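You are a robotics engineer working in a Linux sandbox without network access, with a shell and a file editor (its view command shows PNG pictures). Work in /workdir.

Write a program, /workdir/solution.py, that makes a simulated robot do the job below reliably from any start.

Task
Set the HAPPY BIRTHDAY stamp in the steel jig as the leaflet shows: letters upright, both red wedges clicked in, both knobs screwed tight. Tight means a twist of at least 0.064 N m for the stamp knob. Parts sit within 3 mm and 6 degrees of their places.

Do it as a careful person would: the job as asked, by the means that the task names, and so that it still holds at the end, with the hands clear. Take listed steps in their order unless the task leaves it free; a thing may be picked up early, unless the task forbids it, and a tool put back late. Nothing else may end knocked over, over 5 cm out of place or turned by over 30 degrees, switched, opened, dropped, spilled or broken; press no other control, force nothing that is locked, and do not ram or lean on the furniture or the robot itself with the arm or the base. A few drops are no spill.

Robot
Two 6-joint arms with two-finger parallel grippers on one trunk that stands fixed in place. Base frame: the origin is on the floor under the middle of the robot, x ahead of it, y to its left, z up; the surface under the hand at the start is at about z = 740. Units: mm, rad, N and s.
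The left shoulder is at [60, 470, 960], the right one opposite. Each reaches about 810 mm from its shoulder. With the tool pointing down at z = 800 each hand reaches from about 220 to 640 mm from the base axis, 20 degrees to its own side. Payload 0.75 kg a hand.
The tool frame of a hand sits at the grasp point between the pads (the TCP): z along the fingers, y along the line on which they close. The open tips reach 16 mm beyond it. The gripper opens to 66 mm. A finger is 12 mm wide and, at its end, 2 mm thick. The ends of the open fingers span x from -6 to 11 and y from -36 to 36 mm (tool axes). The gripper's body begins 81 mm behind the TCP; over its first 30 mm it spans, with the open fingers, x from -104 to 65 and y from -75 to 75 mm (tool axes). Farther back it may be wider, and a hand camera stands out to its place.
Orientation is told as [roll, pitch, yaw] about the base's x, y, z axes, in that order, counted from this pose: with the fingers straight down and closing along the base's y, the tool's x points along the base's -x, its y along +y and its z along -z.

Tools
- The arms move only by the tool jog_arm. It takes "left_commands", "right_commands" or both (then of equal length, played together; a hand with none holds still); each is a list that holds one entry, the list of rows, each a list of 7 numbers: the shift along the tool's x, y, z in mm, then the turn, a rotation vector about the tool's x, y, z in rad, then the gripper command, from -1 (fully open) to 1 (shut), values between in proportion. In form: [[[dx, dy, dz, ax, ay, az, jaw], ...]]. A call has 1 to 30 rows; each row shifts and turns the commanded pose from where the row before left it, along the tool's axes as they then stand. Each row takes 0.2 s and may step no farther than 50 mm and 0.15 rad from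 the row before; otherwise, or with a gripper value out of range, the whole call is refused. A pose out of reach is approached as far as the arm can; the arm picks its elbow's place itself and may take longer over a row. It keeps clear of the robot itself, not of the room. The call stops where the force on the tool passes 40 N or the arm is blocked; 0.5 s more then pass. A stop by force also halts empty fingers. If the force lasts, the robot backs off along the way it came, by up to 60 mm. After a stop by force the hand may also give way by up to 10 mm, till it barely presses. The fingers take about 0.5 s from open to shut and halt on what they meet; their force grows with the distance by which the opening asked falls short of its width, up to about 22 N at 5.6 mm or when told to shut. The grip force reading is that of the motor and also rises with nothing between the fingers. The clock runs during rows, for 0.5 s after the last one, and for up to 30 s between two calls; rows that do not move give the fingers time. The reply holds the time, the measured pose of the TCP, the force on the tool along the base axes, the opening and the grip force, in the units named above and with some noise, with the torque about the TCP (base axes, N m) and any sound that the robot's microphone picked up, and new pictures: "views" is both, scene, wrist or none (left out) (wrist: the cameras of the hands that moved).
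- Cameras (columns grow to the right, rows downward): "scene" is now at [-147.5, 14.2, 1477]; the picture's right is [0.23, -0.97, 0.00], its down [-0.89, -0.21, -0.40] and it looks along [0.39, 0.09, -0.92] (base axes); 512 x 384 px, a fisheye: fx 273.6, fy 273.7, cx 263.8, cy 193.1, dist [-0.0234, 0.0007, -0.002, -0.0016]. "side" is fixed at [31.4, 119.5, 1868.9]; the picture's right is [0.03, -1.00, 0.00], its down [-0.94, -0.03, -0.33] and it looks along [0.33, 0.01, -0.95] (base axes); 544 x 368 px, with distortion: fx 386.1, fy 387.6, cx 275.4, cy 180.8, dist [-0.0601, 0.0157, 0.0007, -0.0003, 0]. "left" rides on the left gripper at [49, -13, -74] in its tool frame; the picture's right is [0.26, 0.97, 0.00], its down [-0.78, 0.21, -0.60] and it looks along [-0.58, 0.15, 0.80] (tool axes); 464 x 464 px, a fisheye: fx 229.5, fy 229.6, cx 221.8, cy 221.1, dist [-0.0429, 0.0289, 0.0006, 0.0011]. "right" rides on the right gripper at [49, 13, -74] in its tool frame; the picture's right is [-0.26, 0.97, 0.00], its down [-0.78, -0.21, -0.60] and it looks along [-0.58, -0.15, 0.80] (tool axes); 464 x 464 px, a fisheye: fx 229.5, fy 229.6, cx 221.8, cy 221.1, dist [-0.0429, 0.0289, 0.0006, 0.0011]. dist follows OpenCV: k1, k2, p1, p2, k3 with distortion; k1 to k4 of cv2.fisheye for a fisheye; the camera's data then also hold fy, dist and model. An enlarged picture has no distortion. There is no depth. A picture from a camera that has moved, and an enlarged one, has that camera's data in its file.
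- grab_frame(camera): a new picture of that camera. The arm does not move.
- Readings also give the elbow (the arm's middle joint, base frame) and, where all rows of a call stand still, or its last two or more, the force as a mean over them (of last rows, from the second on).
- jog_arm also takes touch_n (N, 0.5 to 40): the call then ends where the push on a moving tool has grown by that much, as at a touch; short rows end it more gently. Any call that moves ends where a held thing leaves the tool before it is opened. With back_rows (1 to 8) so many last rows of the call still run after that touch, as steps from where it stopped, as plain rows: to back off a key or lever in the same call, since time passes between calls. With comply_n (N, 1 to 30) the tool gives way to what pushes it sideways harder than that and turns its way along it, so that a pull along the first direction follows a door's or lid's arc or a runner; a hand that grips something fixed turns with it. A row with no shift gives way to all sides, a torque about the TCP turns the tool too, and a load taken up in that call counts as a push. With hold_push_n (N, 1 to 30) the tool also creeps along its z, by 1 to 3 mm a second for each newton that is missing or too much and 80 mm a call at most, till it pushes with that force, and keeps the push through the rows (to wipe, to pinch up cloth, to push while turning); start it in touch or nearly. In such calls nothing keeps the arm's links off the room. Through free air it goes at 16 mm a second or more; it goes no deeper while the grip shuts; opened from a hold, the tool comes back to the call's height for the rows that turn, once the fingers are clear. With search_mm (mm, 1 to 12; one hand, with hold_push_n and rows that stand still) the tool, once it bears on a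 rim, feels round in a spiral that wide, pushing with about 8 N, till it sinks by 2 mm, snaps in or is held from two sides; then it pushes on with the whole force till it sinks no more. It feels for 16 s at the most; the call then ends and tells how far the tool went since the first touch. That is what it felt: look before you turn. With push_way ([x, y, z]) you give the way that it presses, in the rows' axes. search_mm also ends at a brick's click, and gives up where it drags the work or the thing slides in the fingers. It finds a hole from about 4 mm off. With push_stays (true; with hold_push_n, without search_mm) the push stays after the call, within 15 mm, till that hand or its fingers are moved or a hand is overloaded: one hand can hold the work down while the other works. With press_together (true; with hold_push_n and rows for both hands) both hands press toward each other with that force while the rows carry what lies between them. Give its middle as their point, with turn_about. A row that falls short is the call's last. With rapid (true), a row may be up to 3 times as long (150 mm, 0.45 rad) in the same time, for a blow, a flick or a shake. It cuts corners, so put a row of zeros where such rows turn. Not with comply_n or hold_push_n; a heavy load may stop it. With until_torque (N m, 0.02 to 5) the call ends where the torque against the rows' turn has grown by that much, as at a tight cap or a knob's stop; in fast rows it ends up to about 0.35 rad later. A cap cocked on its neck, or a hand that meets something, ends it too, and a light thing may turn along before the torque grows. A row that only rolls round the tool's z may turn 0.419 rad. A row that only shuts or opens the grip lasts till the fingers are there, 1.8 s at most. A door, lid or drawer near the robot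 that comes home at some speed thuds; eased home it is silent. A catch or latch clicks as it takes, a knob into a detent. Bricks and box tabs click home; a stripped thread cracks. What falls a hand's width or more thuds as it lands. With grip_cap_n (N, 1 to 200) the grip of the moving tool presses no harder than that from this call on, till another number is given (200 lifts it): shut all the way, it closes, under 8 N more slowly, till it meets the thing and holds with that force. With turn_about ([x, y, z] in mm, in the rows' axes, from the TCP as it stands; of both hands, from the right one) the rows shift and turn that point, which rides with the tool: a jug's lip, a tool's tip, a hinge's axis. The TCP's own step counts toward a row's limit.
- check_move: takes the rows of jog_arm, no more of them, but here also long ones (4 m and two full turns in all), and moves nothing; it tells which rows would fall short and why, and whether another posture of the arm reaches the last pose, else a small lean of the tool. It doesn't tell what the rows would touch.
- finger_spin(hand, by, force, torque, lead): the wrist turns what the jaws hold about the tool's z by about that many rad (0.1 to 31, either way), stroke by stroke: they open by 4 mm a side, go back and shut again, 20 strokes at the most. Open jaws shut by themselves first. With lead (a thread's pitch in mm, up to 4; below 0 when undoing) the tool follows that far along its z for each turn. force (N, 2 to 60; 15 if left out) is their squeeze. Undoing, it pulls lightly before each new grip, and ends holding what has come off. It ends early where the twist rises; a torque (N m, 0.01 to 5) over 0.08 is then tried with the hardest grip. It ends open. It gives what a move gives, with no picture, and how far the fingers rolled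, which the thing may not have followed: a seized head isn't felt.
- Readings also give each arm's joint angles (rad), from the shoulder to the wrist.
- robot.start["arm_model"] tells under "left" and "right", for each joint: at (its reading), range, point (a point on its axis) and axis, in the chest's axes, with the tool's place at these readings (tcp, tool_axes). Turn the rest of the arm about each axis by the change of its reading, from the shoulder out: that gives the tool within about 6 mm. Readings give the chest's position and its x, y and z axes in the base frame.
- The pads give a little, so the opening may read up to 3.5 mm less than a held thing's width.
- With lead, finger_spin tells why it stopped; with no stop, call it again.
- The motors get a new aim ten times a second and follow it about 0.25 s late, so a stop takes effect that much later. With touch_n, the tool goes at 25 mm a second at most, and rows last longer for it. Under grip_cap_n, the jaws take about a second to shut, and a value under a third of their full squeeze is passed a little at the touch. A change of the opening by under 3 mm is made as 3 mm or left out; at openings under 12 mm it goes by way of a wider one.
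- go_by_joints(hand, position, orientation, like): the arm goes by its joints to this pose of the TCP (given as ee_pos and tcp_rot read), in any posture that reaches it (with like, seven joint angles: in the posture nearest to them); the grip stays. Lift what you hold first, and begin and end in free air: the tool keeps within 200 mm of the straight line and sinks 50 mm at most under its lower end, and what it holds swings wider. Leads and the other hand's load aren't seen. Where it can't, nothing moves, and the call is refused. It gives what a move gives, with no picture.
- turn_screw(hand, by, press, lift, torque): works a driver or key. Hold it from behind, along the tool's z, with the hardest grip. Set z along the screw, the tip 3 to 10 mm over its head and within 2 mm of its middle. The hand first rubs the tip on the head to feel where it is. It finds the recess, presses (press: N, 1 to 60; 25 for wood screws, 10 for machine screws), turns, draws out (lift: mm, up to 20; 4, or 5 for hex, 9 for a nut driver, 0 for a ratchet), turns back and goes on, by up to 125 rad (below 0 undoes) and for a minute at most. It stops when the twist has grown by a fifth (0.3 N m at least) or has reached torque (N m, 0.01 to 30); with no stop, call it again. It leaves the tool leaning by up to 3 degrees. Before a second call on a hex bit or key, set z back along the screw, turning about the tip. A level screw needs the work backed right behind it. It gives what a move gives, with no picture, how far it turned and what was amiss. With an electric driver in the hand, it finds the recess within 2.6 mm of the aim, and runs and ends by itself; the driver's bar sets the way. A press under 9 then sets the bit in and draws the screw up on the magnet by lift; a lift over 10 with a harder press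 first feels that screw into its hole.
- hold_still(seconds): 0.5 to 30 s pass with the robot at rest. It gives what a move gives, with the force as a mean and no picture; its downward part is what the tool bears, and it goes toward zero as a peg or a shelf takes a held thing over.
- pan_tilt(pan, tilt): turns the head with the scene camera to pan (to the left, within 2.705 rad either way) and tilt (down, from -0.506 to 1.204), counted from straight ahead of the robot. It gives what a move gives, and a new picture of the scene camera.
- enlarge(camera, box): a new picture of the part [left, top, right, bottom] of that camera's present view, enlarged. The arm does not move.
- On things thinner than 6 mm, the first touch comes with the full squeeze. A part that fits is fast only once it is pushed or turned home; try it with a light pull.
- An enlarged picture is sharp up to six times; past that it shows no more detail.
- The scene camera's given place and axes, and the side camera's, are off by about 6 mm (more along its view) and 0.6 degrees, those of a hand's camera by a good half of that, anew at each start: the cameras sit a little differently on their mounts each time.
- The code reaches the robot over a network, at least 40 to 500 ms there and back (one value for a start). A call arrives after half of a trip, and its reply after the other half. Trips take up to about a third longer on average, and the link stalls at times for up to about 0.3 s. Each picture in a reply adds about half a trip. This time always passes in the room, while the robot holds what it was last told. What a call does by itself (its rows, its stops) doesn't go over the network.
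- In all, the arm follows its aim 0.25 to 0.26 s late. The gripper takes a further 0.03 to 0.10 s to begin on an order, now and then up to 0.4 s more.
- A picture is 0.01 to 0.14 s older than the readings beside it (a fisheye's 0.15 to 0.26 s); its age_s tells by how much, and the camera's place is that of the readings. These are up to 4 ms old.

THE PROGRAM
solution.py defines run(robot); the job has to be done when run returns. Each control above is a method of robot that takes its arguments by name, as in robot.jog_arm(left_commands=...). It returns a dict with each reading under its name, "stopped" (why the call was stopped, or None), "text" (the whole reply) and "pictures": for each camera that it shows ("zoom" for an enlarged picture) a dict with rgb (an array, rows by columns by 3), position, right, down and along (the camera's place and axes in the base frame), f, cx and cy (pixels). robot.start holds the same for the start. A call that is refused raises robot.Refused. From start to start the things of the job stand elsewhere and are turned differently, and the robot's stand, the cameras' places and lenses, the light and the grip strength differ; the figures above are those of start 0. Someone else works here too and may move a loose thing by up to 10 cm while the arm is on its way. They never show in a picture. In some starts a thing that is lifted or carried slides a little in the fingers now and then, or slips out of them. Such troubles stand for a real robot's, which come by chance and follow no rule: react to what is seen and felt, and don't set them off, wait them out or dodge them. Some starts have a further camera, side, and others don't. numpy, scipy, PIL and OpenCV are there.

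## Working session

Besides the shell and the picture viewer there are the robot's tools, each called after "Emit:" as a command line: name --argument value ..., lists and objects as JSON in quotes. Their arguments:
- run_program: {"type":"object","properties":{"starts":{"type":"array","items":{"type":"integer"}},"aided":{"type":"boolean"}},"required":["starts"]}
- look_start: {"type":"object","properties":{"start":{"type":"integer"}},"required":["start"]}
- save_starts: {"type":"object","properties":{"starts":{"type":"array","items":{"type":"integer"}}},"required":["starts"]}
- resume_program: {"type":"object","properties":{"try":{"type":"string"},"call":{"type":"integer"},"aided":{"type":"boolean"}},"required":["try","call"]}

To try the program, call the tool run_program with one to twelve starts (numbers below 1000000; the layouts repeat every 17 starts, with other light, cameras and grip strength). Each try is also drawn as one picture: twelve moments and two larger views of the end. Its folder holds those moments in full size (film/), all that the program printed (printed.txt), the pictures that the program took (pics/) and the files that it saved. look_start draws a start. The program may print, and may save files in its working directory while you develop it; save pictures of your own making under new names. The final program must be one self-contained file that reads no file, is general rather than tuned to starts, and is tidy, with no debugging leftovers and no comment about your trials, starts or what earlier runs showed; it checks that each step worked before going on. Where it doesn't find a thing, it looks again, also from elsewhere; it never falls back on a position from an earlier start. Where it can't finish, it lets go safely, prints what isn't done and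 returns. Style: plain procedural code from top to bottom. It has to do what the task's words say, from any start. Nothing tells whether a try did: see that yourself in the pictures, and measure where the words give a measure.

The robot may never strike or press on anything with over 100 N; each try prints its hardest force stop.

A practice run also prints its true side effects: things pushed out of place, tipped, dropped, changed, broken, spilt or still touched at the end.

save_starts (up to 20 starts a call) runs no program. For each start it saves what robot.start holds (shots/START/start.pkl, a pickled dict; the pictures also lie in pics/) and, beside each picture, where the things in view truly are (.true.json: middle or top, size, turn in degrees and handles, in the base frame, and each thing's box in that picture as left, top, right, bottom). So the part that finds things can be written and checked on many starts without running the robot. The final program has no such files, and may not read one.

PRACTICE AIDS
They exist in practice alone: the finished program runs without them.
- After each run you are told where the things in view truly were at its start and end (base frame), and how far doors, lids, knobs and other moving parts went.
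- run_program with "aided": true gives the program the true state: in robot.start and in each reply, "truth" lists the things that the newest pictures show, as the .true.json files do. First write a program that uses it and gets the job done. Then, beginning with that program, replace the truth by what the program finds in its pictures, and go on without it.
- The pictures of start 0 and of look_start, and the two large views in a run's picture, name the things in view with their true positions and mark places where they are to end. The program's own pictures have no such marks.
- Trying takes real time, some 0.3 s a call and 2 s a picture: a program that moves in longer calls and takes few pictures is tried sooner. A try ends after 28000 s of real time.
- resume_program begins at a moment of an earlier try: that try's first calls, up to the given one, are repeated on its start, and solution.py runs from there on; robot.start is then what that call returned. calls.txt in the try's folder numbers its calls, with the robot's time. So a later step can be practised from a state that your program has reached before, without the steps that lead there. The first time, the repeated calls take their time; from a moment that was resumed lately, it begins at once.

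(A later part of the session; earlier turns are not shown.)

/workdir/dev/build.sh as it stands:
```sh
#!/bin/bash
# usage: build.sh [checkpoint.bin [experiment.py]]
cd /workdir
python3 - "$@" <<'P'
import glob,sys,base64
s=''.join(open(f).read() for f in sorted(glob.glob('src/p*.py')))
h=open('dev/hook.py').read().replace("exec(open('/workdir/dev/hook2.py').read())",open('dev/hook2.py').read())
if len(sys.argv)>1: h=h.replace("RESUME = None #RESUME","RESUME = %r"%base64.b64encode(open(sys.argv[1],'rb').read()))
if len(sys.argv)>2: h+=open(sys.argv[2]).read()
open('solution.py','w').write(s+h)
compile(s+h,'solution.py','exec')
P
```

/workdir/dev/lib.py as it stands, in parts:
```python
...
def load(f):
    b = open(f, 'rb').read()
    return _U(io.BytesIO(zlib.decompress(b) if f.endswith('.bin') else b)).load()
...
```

```bash
cd /workdir && cat src/pc*.py src/pz*.py; cat dev/hook.py dev/hook2.py dev/lib.py dev/lay.py dev/t_stroke.py dev/t_log.py
```

```text
# ---------------------------------------------------------------- the leaflet's steps

ROWS = {SLOT_MIDDLE: FLOWER + 'HAPPY' + FLOWER, -SLOT_MIDDLE: 'BIRTHDAY'}
SLOT_SLACK = 7.5
THREAD_TOP, PITCH, STROKE_STEP = 23.0, 1.0, 0.1


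def lower_into(cell, arm, tool, rim, way):
    """Lower the load from just above a rim to its place, feeling to and fro along a way where it meets the rim."""
    glide(cell, arm, raised(tool, rim - 5), stride=2.5)
    for reach in (1.5, 2.5, 3.5, 0):
        if miss(arm, tool)[2] > 2.5 - rim:
            glide(cell, arm, raised(tool, -1), stride=4, touching=True)
            return miss(arm, tool)[2] > -2
        if reach:
            glide(cell, arm, *[rigid(share * reach * way) @ raised(tool, rim - 5) for share in (1, -1, 0)],
                  stride=0.8, touching=True)
    return False


def set_frame(cell):
    jig, frame = find(cell, 'jig'), find(cell, 'frame')
    arm, goal = bring(cell, frame, raised(jig.pose, JIG_HEIGHT))
    travel(cell, arm, raised(goal @ inv(arm.hold), 45))
    check_load(cell, arm)
    tool = goal @ inv(arm.hold)
    glide(cell, arm, raised(tool, 45), raised(tool, 16))
    settle(cell, arm, raised(tool, 12), 1.0)
    if not lower_into(cell, arm, tool, 8, X):
        raise Trouble('the frame does not go into the jig')
    let_go(cell, arm)
    view = view_on(cell, arm, frame)
    frame.pose = goal
    measure(cell, arm, view, frame, (2, 2, 2, 1, 1, 1))
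    frame.set = True
    cell.frame = frame


def slot_costs(kind, height, least, best, most):
    """Further costs for the grasps that put a part into a slot.

    The right hand does it, closing across the slot and leaning in from the arrows' end.
    """
    lean = np.arctan2(-kind.grasps[:, 0, 2], -kind.grasps[:, 2, 2]) / DEG
    fine = ((np.abs(kind.grasps[:, 1, 1]) > 0.9) & (np.abs(carry(kind.grasps, FINGERTIP)[:, 2] - height) < 1)
            & (lean > least) & (lean < most) & ((kind.grasps[:, 0, 0] > 0) | (kind is WEDGE)))
    return [np.full(len(lean), np.inf), np.where(fine, ((lean - best) / 25) ** 2, np.inf)]


def see_both(cell, arm):
    """Measure the load and the frame in one picture."""
    view = hand_view(cell, arm, around(carry(arm.load.pose, 8 * Z), 48))
    check_load(cell, arm, view)
    if not measure(cell, arm, view, cell.frame, (1.5, 1.5, 1.5, 0.3, 0.3, 0.4)):
        raise Trouble('the frame is not seen in the jig')


def enter_slot(cell, arm, place):
    """Put the load into a slot at a place in the frame's axes. Returns the tool's pose for that place.

    The load goes in tilted, its low edge first. That edge slides to the slot's wall, and then the load is righted.
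    """
    def tool_for(height, shift=0.0, tilt=0.0):
        edge = rigid(origin(place) - 10 * Y)
        tilted = edge @ rigid((0, shift, height), tilt * DEG * X) @ inv(edge)
        return cell.frame.pose @ tilted @ place @ inv(arm.hold)

    travel(cell, arm, tool_for(48))
    for _ in range(3):
        for height in (10, 5):
            see_both(cell, arm)
            settle(cell, arm, tool_for(FRAME_HEIGHT + height, 1.8, 6), 1.8, origin(arm.hold))
        glide(cell, arm, tool_for(FRAME_HEIGHT - 4.5, 1.8, 6), tool_for(FRAME_HEIGHT - 5.5, -2.5, 6),
              tool_for(FRAME_HEIGHT - 9, -1), stride=2.5)
        if miss(arm, tool_for(FRAME_HEIGHT - 4), origin(arm.hold))[2] > 0:
            glide(cell, arm, tool_for(0), stride=4, touching=True)
            return tool_for(0)
        glide(cell, arm, tool_for(FRAME_HEIGHT + 14), touching=True)
    raise Trouble(f'the {arm.load.kind.name} does not go into its slot')


def set_stamp(cell, y, number):
    """Put a row's next stamp in at the slot's free end, and slide the row along to make room for what follows."""
    row, frame = ROWS[y], cell.frame
    lengths = [24 if sign == FLOWER else 16 for sign in row] + [0]
    entry = rigid((SLOT_END - SLOT_SLACK - lengths[number] / 2, y, 0))
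    stamp = find(cell, 'stamp', row[number])
    arm, goal = bring(cell, stamp, frame.pose @ entry, slot_costs(stamp.kind, 23, 14, 24, 46))
    tool = enter_slot(cell, arm, inv(frame.pose) @ goal)
    push = lengths[number + 1] + SLOT_SLACK
    glide(cell, arm, rigid(-(push + 2 * (number >= len(row) - 2)) * frame.pose[:3, 0]) @ tool, stride=4, touching=True)
    let_go(cell, arm, 3.5)
    stamp.set = True
    cell.rows[y].append(stamp)
    for k, other in enumerate(cell.rows[y]):
        other.pose = frame.pose @ rigid((SLOT_END - SLOT_SLACK - push - sum(lengths[k:number + 1]) + lengths[k] / 2, y, 0))
    measure(cell, arm, view_on(cell, arm, stamp), stamp, (2, 1, 1.5, 1, 1, 2), frame.pose)


def see_in_frame(cell, arm, thing, spread):
    """Measure a thing and the frame in one picture. Returns the thing's pose in the frame's axes."""
    view = hand_view(cell, arm, around(middle_of(thing), 48))
    if not measure(cell, arm, view, cell.frame, (1.5, 1.5, 1.5, 0.5, 0.5, 0.4)):
        raise Trouble('the frame is not seen in the jig')
    if not measure(cell, arm, view, thing, spread, cell.frame.pose):
        raise Trouble(f'the {thing.kind.name} is not seen in its place')
    return inv(cell.frame.pose) @ thing.pose


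def insert_wedge(cell, y):
    wedge, goal = find(cell, 'wedge'), cell.frame.pose @ rigid((SLOT_END - SLOT_SLACK, y, 0))
    arm, goal = bring(cell, wedge, goal, slot_costs(WEDGE, 28, 20, 45, 60))
    enter_slot(cell, arm, inv(cell.frame.pose) @ goal)
    let_go(cell, arm, 3.5)
    say('WEDGE', see_in_frame(cell, arm, wedge, (2, 1, 3, 1, 3, 2))[:3])
    wedge.set = True
    cell.wedges[y] = wedge


def press_wedge(cell, y):
    wedge = cell.wedges[y]
    tools = rigid(carry(wedge.pose, 68 * Z)) @ slants() @ rigid(-FINGERTIP)
    arm, tool = go_to_best(cell, tools, 6 * np.arccos(-tools[:, 2, 2]), WIDE_OPEN, 12)
    see_in_frame(cell, arm, wedge, (2, 1, 3, 1, 3, 2))
    tool = rigid(carry(wedge.pose, 39.5 * Z) - carry(tool, FINGERTIP)) @ tool
    set_jaws(cell, arm, 0.0)
    glide(cell, arm, raised(tool, 25), raised(tool, 10))
    settle(cell, arm, raised(tool, 4), 1.5)
    glide(cell, arm, raised(tool, -1))
    for force in (6, 12, 18, 24, 30):
        reply = follow(cell, arm, np.tile(joints_for(arm, arm.goal), (4, 1)), push=force)
        say('PRESS', force, miss(arm, tool), reply[arm.name + '_ft_force'], turn_of(tool @ inv(arm.tool)) / DEG)
        if 'click' in reply['text']:
            break
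    ease(cell, arm)
    glide(cell, arm, raised(tool, 30), touching=True)
    set_jaws(cell, arm, WIDE_OPEN)
    say('WEDGE', see_in_frame(cell, arm, wedge, (2, 1, 3, 1, 3, 2))[:3])


def mount_knob(cell, x):
    """Stand a knob on a stud."""
    knob, place = find(cell, 'knob'), rigid((x, 0, 0))
    arm, goal = bring(cell, knob, raised(cell.frame.pose @ place, THREAD_TOP), np.where(KNOB.widths == 28, 0, np.inf) * [[1], [1]])
    place = inv(cell.frame.pose) @ raised(goal, -THREAD_TOP)

    def tool_for(height, shift=0j):
        return cell.frame.pose @ rigid((shift.real, shift.imag, height)) @ place @ inv(arm.hold)

    def is_on():
        return miss(arm, tool_for(STUD_TOP - 2.5), origin(arm.hold))[2] > 0

    travel(cell, arm, tool_for(55))
    for _ in range(4):
        for height in (8, 3):
            see_both(cell, arm)
            settle(cell, arm, tool_for(STUD_TOP + height), 1.2, origin(arm.hold))
        glide(cell, arm, tool_for(THREAD_TOP - 2), stride=2.5)
        for radius in (1.2, 2.2):
            if not is_on():
                circle = [*radius * np.exp(2j * np.pi * np.arange(9) / 8), 0j]
                glide(cell, arm, *[tool_for(THREAD_TOP - 2, shift) for shift in circle], touching=True)
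        if is_on():
            break
        glide(cell, arm, tool_for(STUD_TOP + 12), touching=True)
    else:
        raise Trouble('the knob does not go onto its stud')
    let_go(cell, arm)
    say('KNOB', see_in_frame(cell, arm, knob, (1, 1, 2, 2, 2, 0.1))[:3])
    knob.set = True
    cell.knobs[x] = knob


def stroke_at(cell, knob, stud):
    """The arm that can best turn a knob on a stud, and its tool's poses along a clockwise stroke, in the stud's axes."""
    choices, boxes = [], obstacles(cell, knob)
    for arm, lean in itertools.product(cell.arms, range(-40, 41, 5)):
        grasps = about(Z, -STROKE_STEP * np.arange(130)) @ rigid(33 * Z, lean * DEG * Y) @ DOWN @ rigid(-FINGERTIP)
        low, high = (joints_for(arm, raised(stud, height) @ grasps) for height in (FRAME_HEIGHT, THREAD_TOP + 28))
        fine = (strain(low) < 0.65) & (strain(high) < 0.95)
        fine[fine] = arm_clearance(arm, low[fine], 44, boxes, 6) > 5
        runs, count = ndimage.label(fine[:-1] & fine[1:] & (np.abs(np.diff(low, axis=0)).max(1) < 0.3))
        for steps in (np.flatnonzero(runs == run + 1) for run in range(count)):
            spare = max(len(steps) - 30, 0) // 2
            steps = steps[spare:spare + 30]
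            if len(steps) > 7:
                choices.append((abs(lean) / 12 + 20 / (len(steps) - 3) + strain(low[steps]).max(), arm, grasps[steps]))
    if not choices:
        raise Trouble('no hand can turn the knob')
    return min(choices, key=lambda choice: choice[0])[1:]


def tighten_knob(cell, x):
    """Turn a knob stroke by stroke till it is down and its twist stops the hand."""
    knob, frame = cell.knobs[x], cell.frame
    arm, stroke = stroke_at(cell, knob, frame.pose @ rigid(x * X))
    say('STROKE', arm.name, len(stroke), np.arccos(-stroke[0, 2, 2]) / DEG)
    arm.opening = WIDE_OPEN
    travel(cell, arm, frame.pose @ rigid((x, 0, THREAD_TOP + 28)) @ stroke[0])
    turned, stopped = 0.0, False
    while turned < 12 * 2 * np.pi:
        height = see_in_frame(cell, arm, knob, (1, 1, 2, 1.5, 1.5, 0.1))[2, 3]
        say('  height %.2f turned %.1f' % (height, turned), stopped, 'frame', origin(frame.pose), turn_of(frame.pose @ about(Z, np.pi / 2)) / DEG)
        if stopped and height < FRAME_HEIGHT + 2.5:
            return glide(cell, arm, hover(arm.goal))
        tools = frame.pose @ rigid((x, 0, height)) @ stroke
        path = joints_for(arm, raised(tools, -np.arange(len(tools)) * STROKE_STEP * PITCH / (2 * np.pi)))
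        arm.opening = 44
        settle(cell, arm, tools[0], 1.5)
        set_jaws(cell, arm, 0.0)
        if not 23 < arm.width < 31:
            raise Trouble('the fingers have not got the knob')
        reply = follow(cell, arm, path[:-3], push=4, until_torque=0.1)
        stopped = 'torque' in (reply['stopped'] or '')
        at = norm(path - arm.joints, axis=1).argmin()
        if stopped:
            reply = follow(cell, arm, np.vstack([arm.joints, path[at + 1:at + 4]]), push=4)
            say('  final', at, reply[arm.name + '_moment'])
            at = norm(path - arm.joints, axis=1).argmin()
        say('  turned', at, miss(arm, arm.goal), reply[arm.name + '_moment'], reply[arm.name + '_ft_force'])
        turned += at * STROKE_STEP
        ease(cell, arm)
        set_jaws(cell, arm, 44)
        follow(cell, arm, np.vstack([joints_for(arm, arm.goal), path[at::-1]]))
    raise Trouble('the knob does not get tight')


# ---------------------------------------------------------------- the job

def prepare(cell):
    note(cell, cell.robot.pan_tilt(pan=0.0, tilt=0.87))
    head = head_view(cell)
    cell.bounds, cell.things = survey(head, [])
    calibrate(cell, head)
    cell.bounds, cell.things = survey(head_view(cell), [])


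def free_hands(cell):
    for arm in cell.arms:
        if arm.load and arm.width > 10:
            raise SystemError('holding')
        elif arm.opening < WIDE_OPEN:
            let_go(cell, arm)


def attempt(cell, step, *arguments):
    for tries in range(5):
        try:
            if tries:
                free_hands(cell)
                look_again(cell)
            step(cell, *arguments)
            return True
        except (Trouble, cell.robot.Refused) as trouble:
            say('TROUBLE', trouble)
    raise SystemError('gave up')


def run(robot):
    cell = Record(robot=robot, arms=[arm_of(robot.start, name) for name in SIDES], things=[], head_error=np.eye(4),
                  bounds=((200, -640), (900, 700)), frame=None, rows={y: [] for y in ROWS}, wedges={}, knobs={})
    steps = [(prepare,), (set_frame,)] + [(set_stamp, y, k) for y, row in ROWS.items() for k in range(len(row))]
    steps += [(step, y) for y in ROWS for step in (insert_wedge, press_wedge)]
    steps += [(step, x) for x in (-STUD_X, STUD_X) for step in (mount_knob, tighten_knob)]
    for step in steps:
        attempt(cell, *step)
    park(cell, *cell.arms)


# ======== development hook
import pickle, time, traceback, copy
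np.set_printoptions(suppress=True, linewidth=220, precision=2)
DEV = Record(step=0, log=[], calls=0, t=0.0, moves=[], cell=None, truth=None, n=0, t0=time.time())
class _Spy:
    def __init__(s, robot): s.r = robot; s.start = robot.start; s.Refused = robot.Refused
    def __getattr__(s, name):
        f = getattr(s.r, name)
        def g(**kw):
            DEV.calls += 1
            r = f(**kw)
            DEV.t = r.get('time_s', DEV.t)
            if r.get('truth'): DEV.truth = r['truth']
            if name not in ('enlarge', 'grab_frame'): DEV.log.append((DEV.calls, name, kw, {k: v for k, v in r.items() if k not in ('pictures', 'text', 'truth')}))
            odd = [l for l in r['text'].split('\n') if not l.startswith(('time_s', 'left_', 'right_', 'chest', 'head pan', 'left joints', 'right joints'))]
            if name not in ('enlarge', 'grab_frame', 'pan_tilt') and (odd or r['stopped']): say('REPLY', name, {k: v for k, v in kw.items() if 'commands' not in k}, r['stopped'], odd)
            return r
        return g
def say(*a): print(f'[{DEV.calls} {DEV.t:.0f}s]', *a, flush=True)
def _wrap(name, after=None, before=None):
    f = globals().get(name)
    if f is None: return
    def g(*a, **k):
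        b = before(*a, **k) if before else None
        r = f(*a, **k)
        if after: after(r, b, *a, **k)
        return r
    globals()[name] = g
def _keep(name, x):
    with open(name, 'wb') as f: _P(f).dump(x)
def _state(cell):
    return {k: v for k, v in vars(cell).items() if k != 'robot'}
def _adjust_before(cell, head, shots, fingers, stamps, reach):
    if reach == 50: _keep('cal.pkl', (_state(cell), head, shots, fingers, stamps, DEV.truth0))
_wrap('adjust', lambda r, b, cell, *a: say('adjust', a[-1], r, *[(arm.offsets / DEG, origin(inv(arm.nominal_mount) @ arm.mount), turn_of(inv(arm.nominal_mount) @ arm.mount) / DEG) for arm in cell.arms]) if a[-1] == 4 else None, _adjust_before)
_wrap('follow', lambda r, b, cell, arm, path, *a, **k: DEV.moves.append((arm.name, DEV.calls, *b, path[-1].copy(), arm.joints.copy(), arm.lean.copy(), len(path), bool(k), bool(arm.load))), lambda cell, arm, path, *a, **k: (arm.joints.copy(), arm.lean.copy()))
def _surveyed(r, b, view, *a):
    things = r[1]
    say('survey', {k: sum(t.kind.name == k for t in things) for k in ('leaflet', 'jig', 'frame', 'wedge', 'knob')}, ''.join(sorted((t.sign or '?') + ('' if upright(t) else '_') for t in things if t.kind.name == 'stamp')), r[0])
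    if DEV.truth:
        c = np.array([middle_of(t)[:2] for t in things])
        e = np.array([c[norm(c - t['centre'][:2], axis=1).argmin()] - t['centre'][:2] for t in DEV.truth if 'centre' in t])
        say('  vs truth', np.median(e, 0), np.sort(norm(e, axis=1))[-4:])
    _draw(view, [(t.kind.shape, t.pose) for t in things], [], 'survey')
_wrap('survey', _surveyed)
def _draw(view, items, screens, tag):
    im = (255 * (view.rgb[..., ::-1] / 255.) ** 0.75).astype(np.uint8).copy()
    for k, (shape, pose) in enumerate(items):
        for u in project(view, carry(pose, shape.points[edges_in_view(view, shape, pose, list(screens))])):
            cv2.circle(im, tuple(np.round(u * 16).astype(int)), 18, (0, 255, 255), -1, cv2.LINE_AA, 4)
    DEV.n += 1
    cv2.imwrite(f'v{DEV.calls:04d}_{DEV.n:03d}_{tag}.jpg', im, [cv2.IMWRITE_JPEG_QUALITY, 88])
_wrap('head_view', before=lambda cell: setattr(DEV, 'cell', cell))
_wrap('see_fingers', lambda r, b, cell, arm: say('fingers', arm.name, len(r[0])))
import io, base64, zlib
_KINDS = dict(L=LETTER_STAMP, F=FLOWER_STAMP, FRAME=FRAME, WEDGE=WEDGE, KNOB=KNOB, JIG=JIG, LEAFLET=LEAFLET)
_KINDS['Record'] = Record
class _P(pickle.Pickler):
    def persistent_id(s, o): return next((k for k, v in _KINDS.items() if v is o), None)
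    def reducer_override(s, o): return (Record, (), vars(o)) if isinstance(o, Record) else NotImplemented
class _U(pickle.Unpickler):
    def persistent_load(s, k): return _KINDS[k]
    def find_class(s, m, n): return Record if n == 'SimpleNamespace' else super().find_class(m, n)
def _dump(cell):
    for arm in cell.arms: arm.lens.rgb = np.zeros(arm.lens.rgb.shape, np.uint8)
    b = io.BytesIO(); _P(b).dump((DEV.step, DEV.calls, _state(cell))); return zlib.compress(b.getvalue())
RESUME = None #RESUME
if RESUME:
    RESUME = _U(io.BytesIO(zlib.decompress(base64.b64decode(RESUME)))).load()
    arm_of = lambda *a: None
_attempt = attempt
def attempt(cell, step, *a):
    DEV.step += 1
    if RESUME:
        if DEV.step < RESUME[0]: return True
        if DEV.step == RESUME[0]:
            vars(cell).update(RESUME[2]); DEV.calls = RESUME[1]; DEV.cell = cell
            for arm in cell.arms: vars(arm).setdefault('push', 0.0)
            if 'experiment' in globals():
                experiment(cell); raise SystemError('experiment over')
    open('ck%04d_%02d.bin' % (DEV.calls, DEV.step), 'wb').write(_dump(cell))
    say('STEP', DEV.step, step.__name__, *a)
    return _attempt(cell, step, *a)
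exec(open('/workdir/dev/hook2.py').read())
_run = run
def run(robot):
    DEV.truth0 = robot.start.get('truth')
    try:
        _run(_Spy(robot))
    except Exception:
        traceback.print_exc(file=__import__('sys').stdout)
    finally:
        say('end; real %.0f s' % (time.time() - DEV.t0))
        _keep('moves.pkl', DEV.moves); _keep('log.pkl', DEV.log)
        if DEV.cell:
            DEV.step += 1; open('ck%04d_%02d.bin' % (DEV.calls, DEV.step), 'wb').write(_dump(DEV.cell))
_fit = fit
def fit(views, shape, pose, spread, axes=None, screens=()):
    r = _fit(views, shape, pose, spread, axes, screens)
    DEV.fit = (views, shape, pose, spread, axes, screens, r)
    return r
def _measured(ok, b, cell, arm, view, thing, spread, axes=None):
    _, shape, pose, _, _, screens, (p, share, left) = DEV.fit
    A = np.eye(3) if axes is None else axes[:3, :3]
    tag = thing.kind.name + (thing.sign or '').replace('*', 'f') + ('H' if thing is arm.load else '')
    say('  fit', arm.name[0], tag, 'share %.2f' % share, (carry(p, shape.middle) - carry(pose, shape.middle)) @ A, turn_of(p @ inv(pose)) @ A / DEG, 'z %.1f w %.1f' % (p[2, 3] - TABLE, arm.width))
    _draw(view, [(shape, p)], screens, tag)
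    _keep(f'f{DEV.calls:04d}_{DEV.n:03d}.pkl', (cv2.imencode('.png', view.rgb)[1], {k: v for k, v in vars(view).items() if k != 'rgb'}, thing.kind.name, thing.sign, pose, spread, axes, screens, p, share))
_wrap('measure', _measured)
def _planned(m, b, cell, thing, *a):
    say('PLAN', thing.kind.name, thing.sign, origin(thing.pose)[:2].round(), m and (m.arm.name, 'tilt %.0f' % (np.arccos(-(thing.pose @ m.approach)[2, 2]) / DEG), m.width, round(float(m.gap), 1), bool(m.last), origin(m.target)[:2].round(), round(float(m.cost), 1)))
_wrap('plan_move', _planned)
_wrap('settle', lambda r, b, cell, arm, tool, tol, point=FINGERTIP: say('    settle', DEV.calls - b, miss(arm, tool, point), turn_of(tool @ inv(arm.tool)) / DEG) if DEV.calls - b > 3 else None, lambda *a: DEV.calls)
_wrap('glide', lambda r, b, cell, arm, *tools, **k: say('    glide', len(tools), 'miss', miss(arm, tools[-1], origin(arm.hold)), turn_of(tools[-1] @ inv(arm.tool)) / DEG, r[arm.name + '_ft_force']) if arm.load and (len(tools) > 2 or k.get('touching')) else None)
_wrap('lower_into', lambda r, b, cell, arm, tool, *a: say('  LOWER', r, DEV.calls - b[0], 'before', b[1], 'after', miss(arm, tool, origin(arm.hold))), lambda cell, arm, tool, *a: (DEV.calls, miss(arm, tool, origin(arm.hold))))
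import sys, glob, pickle, time
sys.path.insert(0, '/workdir/dev')
for _f in sorted(glob.glob('/workdir/src/p*.py')): exec(compile(open(_f).read(), _f, 'exec'))
from mont import mont
np.set_printoptions(suppress=True, linewidth=200, precision=2)
def overlay(view, items, screens=(), gamma=0.7, scale=1.0):
    im = cv2.resize((255*(view.rgb[..., ::-1]/255.)**gamma).astype(np.uint8), None, fx=scale, fy=scale, interpolation=cv2.INTER_CUBIC)
    for shape, pose, col in items:
        for u in project(view, carry(pose, shape.points[edges_in_view(view, shape, pose, list(screens))])):
            cv2.circle(im, tuple(np.round(((u + .5)*scale - .5)*16).astype(int)), 13, col, -1, cv2.LINE_AA, 4)
    return im
def survey_log(s):
    return pickle.load(open(glob.glob(f'/workdir/runs/00[89]_start{s}/log.pkl')[0], 'rb'))
import io, zlib
def say(*a): print(*a)
_KINDS = dict(L=LETTER_STAMP, F=FLOWER_STAMP, FRAME=FRAME, WEDGE=WEDGE, KNOB=KNOB, JIG=JIG, LEAFLET=LEAFLET, Record=Record)
class _U(pickle.Unpickler):
    def persistent_load(s, k): return _KINDS[k]
    def find_class(s, m, n): return Record if n == 'SimpleNamespace' else super().find_class(m, n)
def load(f):
    b = open(f, 'rb').read()
    return _U(io.BytesIO(zlib.decompress(b) if f.endswith('.bin') else b)).load()
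def cell_at(f): return Record(**load(f)[2])
exec(open('dev/lib.py').read())
LAY=pickle.load(open('dev/layouts.pkl','rb')); S=pickle.load(open('shots/0/start.pkl','rb'))
K={'frame':FRAME,'jig':JIG,'wedge':WEDGE,'knob':KNOB,'leaflet':LEAFLET}
def cell_of(s):
    b,L=LAY[s]; things=[]
    for n,sg,p in L:
        if n=='stamp' and sg is None: sg='*'
        t=thing_of(K.get(n) or (FLOWER_STAMP if sg=='*' else LETTER_STAMP),p); t.sign=sg; things.append(t)
    return Record(arms=[arm_of(S,n) for n in SIDES],things=things,bounds=b)
exec(open('dev/lay.py').read())
for s in range(17,34):
    cell=cell_of(s); jig=loose(cell,'jig')[0]; frame=loose(cell,'frame')[0]; frame.pose=raised(jig.pose,8)
    cell.things=[t for t in cell.things if t.kind.name in('jig','frame','leaflet') or t.sign in ('K','L','E')]
    out=[]
    for x in (-96,96):
        t=time.time()
        try:
            arm,st=stroke_at(cell,None,frame.pose@rigid(x*X)); out.append((arm.name,len(st),round(np.arccos(-st[0,2,2])/DEG),round(time.time()-t,1)))
        except Trouble as e: out.append(e)
    print(s,origin(jig.pose)[:2].round(),out)
exec(open('dev/lib.py').read())
np.set_printoptions(precision=1)
L=pickle.load(open(sys.argv[1]+'/log.pkl','rb')); lo,hi=int(sys.argv[2]),int(sys.argv[3])
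prev=None
for c,name,kw,r in L:
    if lo<=c<=hi and name=='jog_arm':
        n='right' if 'right_commands' in kw else 'left'
        rows=np.array(kw[n+'_commands'][0]); T=np.eye(4)
        for row in rows: T=T@rigid(row[:3],row[3:6])
        R=read_tool(prev,n) if prev else np.eye(4)
        print(c,r['time_s'],n[0],len(rows),'aim+',R[:3,:3]@origin(T),'moved',origin(read_tool(r,n))-origin(R),'z',r[n+'_ee_pos'][2],'F',r[n+'_ft_force'],'w',r[n+'_width'],r['stopped'] or '', {k:v for k,v in kw.items() if 'comm' not in k} or '')
    prev=r
```

```bash
cd /workdir && sed -i 's/np.arccos(-st\[0,2,2\])/np.arccos(min(1,-st[0,2,2]))/' dev/t_stroke.py && sed -i 's/np.arccos(-stroke\[0, 2, 2\])/np.arccos(min(1, -stroke[0, 2, 2]))/' src/pc_steps.py && python3 dev/t_stroke.py && dev/build.sh runs/013_start0/ck0272_09.bin
```

```text
17 [452. -33.] [('left', 30, 0, 0.1), ('right', 30, 0, 0.1)]
18 [452. -33.] [('left', 30, 0, 0.1), ('right', 30, 0, 0.1)]
19 [452. -33.] [('left', 30, 0, 0.1), ('right', 30, 0, 0.1)]
20 [451. -33.] [('left', 30, 0, 0.1), ('right', 30, 0, 0.1)]
21 [452. -83.] [('left', 19, 5, 0.1), ('right', 30, 0, 0.1)]
22 [451. -33.] [('left', 30, 0, 0.1), ('right', 30, 0, 0.1)]
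23 [451. -33.] [('left', 30, 0, 0.1), ('right', 30, 0, 0.1)]
24 [501. -33.] [('left', 21, 5, 0.1), ('right', 30, 0, 0.1)]
25 [ 452. -133.] [('right', 30, 0, 0.1), ('right', 30, 0, 0.1)]
26 [502. -33.] [('left', 21, 5, 0.1), ('right', 30, 0, 0.1)]
27 [451. -33.] [('left', 30, 0, 0.1), ('right', 30, 0, 0.1)]
28 [501. -83.] [('left', 18, 20, 0.1), ('right', 30, 0, 0.1)]
29 [452. -33.] [('left', 30, 0, 0.1), ('right', 30, 0, 0.1)]
30 [452. -33.] [('left', 30, 0, 0.1), ('right', 30, 0, 0.1)]
31 [451. -33.] [('left', 30, 0, 0.1), ('right', 30, 0, 0.1)]
32 [452. -33.] [('left', 30, 0, 0.1), ('right', 30, 0, 0.1)]
33 [507. -83.] [('left', 16, 20, 0.1), ('right', 30, 0, 0.1)]
```

Emit:
resume_program --try "013_start0" --call 272

```text
start 0: the program ran to its end; ended at 1478 s after 521 calls; force stops 5, the hardest at 40 N; side effects: none; picture: runs/020_start0/film.png
truly, at the start (base frame, mm): stamp frame middle [587.0, -183.0, 754.0], turned -84.0 degrees; flower stamp middle [552.0, 87.0, 758.0], turned 15.0 degrees; letter h stamp middle [320.0, -451.0, 758.0], turned -106.0 degrees; letter a stamp middle [310.0, -364.0, 758.0], turned -36.0 degrees; letter p stamp middle [341.0, -79.0, 758.0], turned -2.0 degrees; letter p stamp middle [457.0, 260.0, 758.0], turned -176.0 degrees; letter y stamp middle [511.0, 238.0, 758.0], turned -146.0 degrees; flower stamp middle [476.0, -264.0, 758.0], turned 123.0 degrees; letter b stamp middle [419.0, -237.0, 758.0], turned 132.0 degrees; letter i stamp middle [612.0, 127.0, 758.0], turned 81.0 degrees; letter r stamp middle [651.0, 182.0, 758.0], turned -177.0 degrees; letter t stamp middle [404.0, 212.0, 758.0], turned 139.0 degrees; letter h stamp middle [390.0, 154.0, 758.0], turned -175.0 degrees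; letter d stamp middle [642.0, 353.0, 758.0], turned 180.0 degrees; letter a stamp middle [535.0, -1.0, 758.0], turned -170.0 degrees; letter y stamp middle [608.0, 50.0, 758.0], turned 114.0 degrees
truly, at the end (base frame, mm): stamp frame middle [452.0, -33.0, 762.0], turned -90.0 degrees; flower stamp middle [473.0, -78.0, 766.0], turned -90.0 degrees; letter h stamp middle [473.0, 6.0, 766.0], turned -90.0 degrees; letter a stamp middle [473.0, -10.0, 766.0], turned -90.0 degrees; letter p stamp middle [473.0, -42.0, 766.0], turned -90.0 degrees; letter p stamp middle [473.0, -26.0, 766.0], turned -90.0 degrees; letter y stamp middle [473.0, -58.0, 766.0], turned -90.0 degrees; flower stamp middle [473.0, 26.0, 766.0], turned -90.0 degrees; letter b stamp middle [431.0, 30.0, 766.0], turned -90.0 degrees; letter i stamp middle [431.0, 14.0, 766.0], turned -90.0 degrees; letter r stamp middle [431.0, -2.0, 766.0], turned -90.0 degrees; letter t stamp middle [431.0, -18.0, 766.0], turned -90.0 degrees; letter h stamp middle [431.0, -34.0, 766.0], turned -90.0 degrees; letter d stamp middle [431.0, -50.0, 766.0], turned -90.0 degrees; letter a stamp middle [431.0, -66.0, 766.0], turned -90.0 degrees; letter y stamp middle [431.0, -82.0, 766.0], turned -90.0 degrees
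 the hardest at 40 N']
[780 1458s]   fit r frame share 0.65 [ 0.09  0.13 -0.17] [-0.03  0.19  0.01] z 6.5 w 66.1
[780 1458s]   fit r wedge share 0.68 [-0.19  0.03 -0.14] [-0.1   0.18  0.07] z 6.4 w 66.1
[781 1460s] REPLY jog_arm {} None ['stops so far: 4, the hardest at 40 N']
[782 1462s] REPLY jog_arm {} None ['stops so far: 4, the hardest at 40 N']
[783 1463s] REPLY jog_arm {} None ['stops so far: 4, the hardest at 40 N']
[784 1465s] REPLY jog_arm {} None ['stops so far: 4, the hardest at 40 N']
[785 1466s] REPLY jog_arm {} None ['stops so far: 4, the hardest at 40 N']
[786 1467s] REPLY jog_arm {} None ['stops so far: 4, the hardest at 40 N']
[787 1469s] REPLY jog_arm {} None ['stops so far: 4, the hardest at 40 N']
[787 1469s]     settle 5 [-0.77  0.82 -1.2 ] [ 0.2  -0.14 -0.27]
[788 1470s] REPLY jog_arm {} None ['stops so far: 4, the hardest at 40 N']
[789 1472s] REPLY jog_arm {} None ['stops so far: 4, the hardest at 40 N']
[789 1472s] PRESS 6 [-1.88 -0.62 -1.83] [9.3, 7.8, 15.3] [-0.21  0.55 -0.13]
[790 1473s] REPLY jog_arm {} None ['stops so far: 4, the hardest at 40 N']
[790 1473s] PRESS 12 [-1.78 -0.63 -1.84] [9.2, 8.0, 20.2] [-0.27  0.57 -0.13]
[791 1475s] REPLY jog_arm {} None ['stops so far: 4, the hardest at 40 N']
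[791 1475s] PRESS 18 [-1.78 -0.63 -1.74] [12.6, 11.3, 25.5] [-0.27  0.57 -0.02]
[792 1477s] REPLY jog_arm {} None ['stops so far: 4, the hardest at 40 N']
[792 1477s] PRESS 24 [-1.79 -0.64 -1.64] [13.5, 9.7, 30.9] [-0.37  0.61  0.1 ]
[793 1478s] REPLY jog_arm {} stopped in row 3 (right hand): the force on the tool passed its limit at 40 N (the readings are from after the stop); the commanded pose is now the measured one ['stops so far: 5, the hardest at 40 N', 'stopped in row 3 (right hand): the force on the tool passed its limit at 40 N (the readings are from after the stop); the commanded pose is now the measured one']
[793 1478s] TROUBLE the right arm was stopped: stopped in row 3 (right hand): the force on the tool passed its limit at 40 N (the readings are from after the stop); the commanded pose is now the measured one
Traceback (most recent call last):
  File "solution.py", line 1738, in run
    _run(_Spy(robot))
    ~~~~^^^^^^^^^^^^^
  File "solution.py", line 1627, in run
    attempt(cell, *step)
    ~~~~~~~^^^^^^^^^^^^^
  File "solution.py", line 1713, in attempt
    return _attempt(cell, step, *a)
  File "solution.py", line 1617, in attempt
    raise SystemError('gave up')
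SystemError: gave up
[793 1478s] end; real 502 s
```

```bash
cd /workdir && grep -v "stops so far: [0-9], the hardest at 40 N'\]$" runs/020_start0/printed.txt | awk '/insert_wedge/{p=1} p' | head -70; grep -c TROUBLE runs/020_start0/printed.txt; grep -E "TROUBLE|STEP" runs/020_start0/printed.txt | cut -c1-150; ls runs/020_start0/*.bin
```

```text
[655 1255s] STEP 18 insert_wedge 21.0
[655 1255s] PLAN wedge None [ 269. -322.] ('right', 'tilt 40', np.float64(19.7), 4.5, True, array([475., -99.]), 6.0)
[657 1259s]   fit r wedge share 0.70 [-0.25 -0.22 -2.36] [ 0.79 -0.07  0.  ] z 3.9 w 66.1
[665 1272s]     settle 5 [-0.42  0.05 -1.3 ] [-0.16  0.09 -0.03]
[668 1276s]   fit r wedgeH share 0.90 [ 1.55 -0.39  0.57] [-0.21 -2.   -0.37] z 53.1 w 18.6
[670 1281s]   fit r wedgeH share 0.85 [-0.19  0.08  0.5 ] [-0.01 -0.68 -0.04] z 54.1 w 18.6
[670 1281s]   fit r frame share 0.77 [-0.27  1.06  0.39] [ 0.47 -0.19  0.3 ] z 7.7 w 18.6
[672 1283s]   fit r wedgeH share 0.85 [-0.07  0.12  0.17] [-0.59  0.24 -0.04] z 32.9 w 18.6
[672 1283s]   fit r frame share 0.79 [-0.22 -0.54 -0.29] [-0.04 -0.19  0.12] z 7.4 w 18.6
[674 1289s]     glide 3 miss [-0.07  0.36  0.47] [0.09 0.19 0.4 ] [-9.7, -3.5, 3.9]
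[675 1290s]     glide 1 miss [-0.97 -0.51 -1.56] [ 0.09 -0.    0.31] [-10.2, -5.4, 6.2]
[680 1297s]   fit r frame share 0.72 [ 0.57  1.05 -0.2 ] [ 0.2  -0.7  -0.21] z 7.2 w 65.5
[680 1297s]   fit r wedge share 0.84 [ 0.73 -0.65 -0.33] [-0.    0.2  -0.31] z 8.3 w 65.5
[680 1297s] WEDGE [[ 1.    0.01  0.   65.1 ]
 [-0.01  1.    0.01 20.85]
 [-0.   -0.01  1.    1.39]]
[680 1297s] STEP 19 press_wedge 21.0
[682 1302s]   fit r frame share 0.67 [-1.21 -1.67 -0.18] [-0.05  1.23 -0.12] z 7.0 w 65.5
[682 1302s]   fit r wedge share 0.61 [ 1.05 -0.99 -1.14] [ 0.21 -0.41 -0.31] z 7.2 w 65.5
[687 1310s] REPLY jog_arm {} None ['heard: snap']
[687 1310s] PRESS 6 [-0.03 -0.27 -0.97] [9.7, 9.1, 14.8] [-0.47  0.34  0.04]
[688 1312s] PRESS 12 [ 0.08 -0.19 -0.97] [5.4, 4.4, 16.0] [-0.49  0.28 -0.07]
[689 1313s] PRESS 18 [-0.02 -0.19 -0.87] [11.0, 11.4, 24.6] [-0.49  0.28 -0.07]
[690 1315s] PRESS 24 [ 0.08 -0.19 -0.87] [6.6, 7.0, 26.7] [-0.49  0.28 -0.07]
[691 1316s] REPLY jog_arm {} stopped in row 4 (right hand): the force on the tool passed its limit at 40 N (the readings are from after the stop); the commanded pose is now the measured one ['stops so far: 1, the hardest at 40 N', 'stopped in row 4 (right hand): the force on the tool passed its limit at 40 N (the readings are from after the stop); the commanded pose is now the measured one']
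[691 1316s] TROUBLE the right arm was stopped: stopped in row 4 (right hand): the force on the tool passed its limit at 40 N (the readings are from after the stop); the commanded pose is now the measured one
[703 1329s] survey {'leaflet': 0, 'jig': 0, 'frame': 0, 'wedge': 1, 'knob': 2} EKL (array([ 222., -646.]), array([930., 578.]))
[705 1338s]   fit r frame share 0.66 [-0.23 -0.07  0.  ] [-0.08  0.24 -0.09] z 7.0 w 65.5
[705 1338s]   fit r wedge share 0.67 [-0.01 -0.01 -0.58] [-0.3  -0.    0.05] z 6.6 w 65.5
[712 1350s] PRESS 6 [-0.39 -0.01 -1.74] [9.3, 8.0, 17.0] [-0.22  0.19  0.03]
[713 1351s] PRESS 12 [-0.32  0.08 -1.75] [11.0, 10.6, 18.9] [-0.31  0.28  0.04]
[714 1353s] PRESS 18 [-0.15  0.08 -1.74] [-7.5, -6.8, 20.1] [-0.22  0.01  0.03]
[715 1355s] PRESS 24 [-0.38  0.09 -1.54] [9.9, 9.3, 31.4] [-0.24  0.13  0.15]
[716 1356s] REPLY jog_arm {} stopped in row 3 (right hand): the force on the tool passed its limit at 40 N (the readings are from after the stop); the commanded pose is now the measured one ['stops so far: 2, the hardest at 40 N', 'stopped in row 3 (right hand): the force on the tool passed its limit at 40 N (the readings are from after the stop); the commanded pose is now the measured one']
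[716 1356s] TROUBLE the right arm was stopped: stopped in row 3 (right hand): the force on the tool passed its limit at 40 N (the readings are from after the stop); the commanded pose is now the measured one
[728 1368s] survey {'leaflet': 0, 'jig': 0, 'frame': 0, 'wedge': 1, 'knob': 2} EKL (array([ 222., -646.]), array([930., 578.]))
[730 1378s]   fit r frame share 0.66 [ 0.08 -0.08 -0.09] [-0.    0.14  0.11] z 6.9 w 65.8
[730 1378s]   fit r wedge share 0.53 [0.04 0.23 0.04] [-0.    0.1   0.02] z 6.6 w 65.8
[737 1389s] PRESS 6 [ 0.13 -0.6  -1.8 ] [8.9, 9.2, 17.0] [-0.29  0.15  0.03]
[738 1391s] PRESS 12 [ 0.13 -0.6  -1.8 ] [5.8, 5.1, 19.7] [-0.29  0.15  0.03]
[739 1393s] PRESS 18 [ 0.29 -0.53 -1.71] [14.2, 11.0, 24.8] [-0.47  0.34  0.04]
[740 1394s] PRESS 24 [ 0.28 -0.51 -1.72] [15.1, 13.7, 30.7] [-0.78  0.33 -0.07]
[741 1395s] REPLY jog_arm {} stopped in row 3 (right hand): the force on the tool passed its limit at 40 N (the readings are from after the stop); the commanded pose is now the measured one ['stops so far: 3, the hardest at 40 N', 'stopped in row 3 (right hand): the force on the tool passed its limit at 40 N (the readings are from after the stop); the commanded pose is now the measured one']
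[741 1395s] TROUBLE the right arm was stopped: stopped in row 3 (right hand): the force on the tool passed its limit at 40 N (the readings are from after the stop); the commanded pose is now the measured one
[753 1408s] survey {'leaflet': 0, 'jig': 0, 'frame': 0, 'wedge': 1, 'knob': 2} EKL (array([ 222., -646.]), array([930., 578.]))
[755 1418s]   fit r frame share 0.68 [-0.73 -0.74 -0.29] [-0.07 -0.16 -0.13] z 6.6 w 66.1
[755 1418s]   fit r wedge share 0.65 [ 0.85 -0.77 -0.1 ] [ 0.03 -0.17 -0.1 ] z 6.6 w 66.1
[762 1429s] PRESS 6 [-0.33 -0.9  -1.78] [6.1, 7.7, 16.2] [ 0.07  0.14 -0.02]
[763 1430s] PRESS 12 [-0.33 -0.96 -1.69] [5.3, 6.9, 21.1] [-0.13  0.1  -0.08]
[764 1432s] PRESS 18 [-0.37 -0.88 -1.69] [3.8, 5.8, 24.2] [-0.31  0.28 -0.02]
[765 1434s] PRESS 24 [-0.27 -0.88 -1.69] [-3.3, -1.6, 27.2] [-0.31  0.28 -0.02]
[766 1435s] REPLY jog_arm {} stopped in row 4 (right hand): the force on the tool passed its limit at 40 N (the readings are from after the stop); the commanded pose is now the measured one ['stops so far: 4, the hardest at 40 N', 'stopped in row 4 (right hand): the force on the tool passed its limit at 40 N (the readings are from after the stop); the commanded pose is now the measured one']
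[766 1435s] TROUBLE the right arm was stopped: stopped in row 4 (right hand): the force on the tool passed its limit at 40 N (the readings are from after the stop); the commanded pose is now the measured one
[778 1448s] survey {'leaflet': 0, 'jig': 0, 'frame': 0, 'wedge': 1, 'knob': 2} EKL (array([ 222., -646.]), array([930., 578.]))
[780 1458s]   fit r frame share 0.65 [ 0.09  0.13 -0.17] [-0.03  0.19  0.01] z 6.5 w 66.1
[780 1458s]   fit r wedge share 0.68 [-0.19  0.03 -0.14] [-0.1   0.18  0.07] z 6.4 w 66.1
[787 1469s]     settle 5 [-0.77  0.82 -1.2 ] [ 0.2  -0.14 -0.27]
[789 1472s] PRESS 6 [-1.88 -0.62 -1.83] [9.3, 7.8, 15.3] [-0.21  0.55 -0.13]
[790 1473s] PRESS 12 [-1.78 -0.63 -1.84] [9.2, 8.0, 20.2] [-0.27  0.57 -0.13]
[791 1475s] PRESS 18 [-1.78 -0.63 -1.74] [12.6, 11.3, 25.5] [-0.27  0.57 -0.02]
[792 1477s] PRESS 24 [-1.79 -0.64 -1.64] [13.5, 9.7, 30.9] [-0.37  0.61  0.1 ]
[793 1478s] REPLY jog_arm {} stopped in row 3 (right hand): the force on the tool passed its limit at 40 N (the readings are from after the stop); the commanded pose is now the measured one ['stops so far: 5, the hardest at 40 N', 'stopped in row 3 (right hand): the force on the tool passed its limit at 40 N (the readings are from after the stop); the commanded pose is now the measured one']
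[793 1478s] TROUBLE the right arm was stopped: stopped in row 3 (right hand): the force on the tool passed its limit at 40 N (the readings are from after the stop); the commanded pose is now the measured one
Traceback (most recent call last):
  File "solution.py", line 1738, in run
    _run(_Spy(robot))
    ~~~~^^^^^^^^^^^^^
  File "solution.py", line 1627, in run
    attempt(cell, *step)
    ~~~~~~~^^^^^^^^^^^^^
6
[272 0s] STEP 9 set_stamp 21.0 6
[300 588s] TROUBLE the stamp is not where it was
[330 640s] STEP 10 set_stamp -21.0 0
[353 681s] STEP 11 set_stamp -21.0 1
[402 777s] STEP 12 set_stamp -21.0 2
[450 868s] STEP 13 set_stamp -21.0 3
[492 949s] STEP 14 set_stamp -21.0 4
[538 1035s] STEP 15 set_stamp -21.0 5
[582 1121s] STEP 16 set_stamp -21.0 6
[609 1166s] STEP 17 set_stamp -21.0 7
[655 1255s] STEP 18 insert_wedge 21.0
[680 1297s] STEP 19 press_wedge 21.0
[691 1316s] TROUBLE the right arm was stopped: stopped in row 4 (right hand): the force on the tool passed its limit at 40 N (the readings are from af
[716 1356s] TROUBLE the right arm was stopped: stopped in row 3 (right hand): the force on the tool passed its limit at 40 N (the readings are from af
[741 1395s] TROUBLE the right arm was stopped: stopped in row 3 (right hand): the force on the tool passed its limit at 40 N (the readings are from af
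[766 1435s] TROUBLE the right arm was stopped: stopped in row 4 (right hand): the force on the tool passed its limit at 40 N (the readings are from af
[793 1478s] TROUBLE the right arm was stopped: stopped in row 3 (right hand): the force on the tool passed its limit at 40 N (the readings are from af
runs/020_start0/ck0272_09.bin
runs/020_start0/ck0330_10.bin
runs/020_start0/ck0353_11.bin
runs/020_start0/ck0402_12.bin
runs/020_start0/ck0450_13.bin
runs/020_start0/ck0492_14.bin
runs/020_start0/ck0538_15.bin
runs/020_start0/ck0582_16.bin
runs/020_start0/ck0609_17.bin
runs/020_start0/ck0655_18.bin
runs/020_start0/ck0680_19.bin
runs/020_start0/ck0793_20.bin
```

View /workdir/runs/020_start0/film.png

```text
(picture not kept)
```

```bash
cd /workdir && python3 - <<'P'
import pickle
L=pickle.load(open('runs/020_start0/log.pkl','rb'))
for c,n,kw,r in L:
    if c==687: print(r)
P
python3 dev/t_log.py runs/020_start0 670 691; grep -h "heard" runs/*/printed.txt | sed 's/.*heard/heard/' | sort | uniq -c; ls runs/020_start0/v068*; ls runs/020_start0/v070*; cat dev/mont.py
```

```text
{'stopped': None, 'time_s': 1310.0, 'left_ee_pos': [239.8, 479.1, 993.9], 'left_tcp_rot': [-0.031, 0.024, 0.033], 'left_ft_force': [-1.0, -0.5, 0.9], 'left_mean force': [-0.27, 0.16, -0.06], 'left_moment': [0.02, 0.0, 0.0], 'left_width': 66.1, 'left_grasp_force': 0.1, 'left_joint angles': [-0.084, -0.565, 0.0, 2.309, 0.03, 1.424, -0.056], 'left_elbow': [-50.0, 461.2, 1244.9], 'right_ee_pos': [468.6, -93.9, 801.8], 'right_tcp_rot': [0.002, 0.021, 2.826], 'right_ft_force': [9.7, 9.1, 14.8], 'right_mean force': [9.18, 9.06, 14.98], 'right_moment': [-0.2, 0.18, -0.04], 'right_width': 0.0, 'right_grasp_force': 17.3, 'right_joint angles': [0.75, 0.892, 0.0, 1.019, -0.021, 1.222, -2.068], 'right_elbow': [258.1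, -284.9, 1102.0], "right joints allow a turn about the tool's z of": [5.061, -0.873], 'chest position': [-0.3, -0.0, 960.1], 'chest axes': [[1.0, 0.0, 0.0003], [0.0, 1.0, -0.0001], [-0.0003, 0.0001, 1.0]], 'head pan, tilt': [0.002, 0.869], 'heard': 'snap'}
671 1283.4 r 5 aim+ [ -6.    1.5 -22.9] moved [ -1.8   2.2 -20.6] z 813.3 F [0.2, -0.1, 4.4] w 18.6  
673 1285.1 r 3 aim+ [-0.2 -0.8 -3.9] moved [-0.5  0.1 -3.9] z 809.4 F [1.5, -1.1, 3.9] w 18.6  
674 1289.0 r 16 aim+ [  4.2  -0.4 -12.5] moved [  1.6  -1.2 -15.6] z 793.8 F [-9.7, -3.5, 3.9] w 18.6  
675 1290.5 r 4 aim+ [ 2.5  0.1 -7. ] moved [ 2.   0.9 -5. ] z 788.8 F [-10.2, -5.4, 6.2] w 18.6  
676 1291.8 r 3 aim+ [ 1.   2.1 10.9] moved [0. 0. 0.] z 788.8 F [4.7, 0.9, -0.1] w 18.6  
677 1293.5 r 4 aim+ [0. 0. 0.] moved [0.8 0.  0.2] z 789.0 F [4.3, 1.9, -1.4] w 27.5  
678 1295.4 r 6 aim+ [ 0.4  0.3 34. ] moved [ 0.1 -0.9 23.5] z 812.5 F [10.3, 6.7, -7.3] w 27.5  
679 1297.1 r 4 aim+ [0. 0. 0.] moved [-0.2  0.   0.3] z 812.8 F [8.7, 4.8, -7.2] w 65.5  
681 1301.7 r 17 aim+ [-3.6  6.2 -1.2] moved [-0.8  6.4 17.6] z 830.4 F [-7.4, -7.4, 1.8] w 65.5  
683 1303.9 r 4 aim+ [0. 0. 0.] moved [ 0.  -0.2 -0.3] z 830.1 F [-13.4, -12.0, -0.1] w 0.0  
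684 1305.6 r 5 aim+ [ -2.4  -0.5 -22.2] moved [  0.4   2.4 -19.5] z 810.6 F [1.9, 1.6, 3.9] w 0.0  
685 1306.9 r 3 aim+ [-0.8 -2.9 -5.8] moved [-1.9 -2.  -5.9] z 804.7 F [2.1, 1.7, 4.3] w 0.0  
686 1308.3 r 3 aim+ [ 0.6 -0.3 -4.9] moved [ 0.5  0.8 -1.7] z 803.0 F [3.3, 4.7, 8.8] w 0.0  
687 1310.0 r 5 aim+ [-3.4 -2.7 -9.1] moved [-0.2 -0.6 -1.2] z 801.8 F [9.7, 9.1, 14.8] w 0.0  
688 1311.7 r 5 aim+ [-3.4 -2.7 -9.1] moved [-0.1 -0.1  0. ] z 801.8 F [5.4, 4.4, 16.0] w 0.0  
689 1313.4 r 5 aim+ [-3.4 -2.7 -9.1] moved [ 0.1  0.  -0.1] z 801.7 F [11.0, 11.4, 24.6] w 0.0  
690 1315.1 r 5 aim+ [-3.3 -2.7 -9.1] moved [-0.1  0.   0. ] z 801.7 F [6.6, 7.0, 26.7] w 0.0  
691 1316.5 r 5 aim+ [-3.3 -2.7 -9. ] moved [-0.3  0.   0.4] z 802.1 F [-8.7, -9.1, -1.1] w 0.0 stopped in row 4 (right hand): the force on the tool passed its limit at 40 N (the readings are from after the stop); the commanded pose is now the measured one 
      1 heard: snap']
runs/020_start0/v0680_093_frame.jpg
runs/020_start0/v0680_094_wedge.jpg
runs/020_start0/v0682_095_frame.jpg
runs/020_start0/v0682_096_wedge.jpg
runs/020_start0/v0703_097_survey.jpg
runs/020_start0/v0705_098_frame.jpg
runs/020_start0/v0705_099_wedge.jpg
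import sys, cv2, numpy as np
def mont(ims, cols, size=None, labels=None):
    if size is None: size=(max(i.shape[1] for i in ims), max(i.shape[0] for i in ims))
    out=[]
    for k,i in enumerate(ims):
        if i.ndim==2: i=np.dstack([i]*3)
        s=min(size[0]/i.shape[1], size[1]/i.shape[0])
        j=cv2.resize(i,None,fx=s,fy=s,interpolation=cv2.INTER_AREA if s<1 else cv2.INTER_CUBIC) if s!=1 else i
        c=np.zeros((size[1],size[0],3),np.uint8); c[:min(j.shape[0],size[1]),:min(j.shape[1],size[0])]=j[:size[1],:size[0]]
        if labels: cv2.putText(c,str(labels[k]),(3,14),0,0.45,(0,255,255),1,cv2.LINE_AA)
        out.append(c)
    while len(out)%cols: out.append(np.zeros_like(out[0]))
    return np.vstack([np.hstack(out[r:r+cols]) for r in range(0,len(out),cols)])
if __name__=='__main__':
    out,cols,sz=sys.argv[1],int(sys.argv[2]),int(sys.argv[3])
    fs=sys.argv[4:]
    cv2.imwrite(out,mont([cv2.imread(f) for f in fs],cols,(sz,sz) if sz else None,[f.split('/')[-1] for f in fs]))
```

```bash
cd /workdir && python3 dev/mont.py /tmp/m.png 3 520 runs/020_start0/v0680_094_wedge.jpg runs/020_start0/v0682_096_wedge.jpg runs/020_start0/v0705_099_wedge.jpg
```

```text
(no output)
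```

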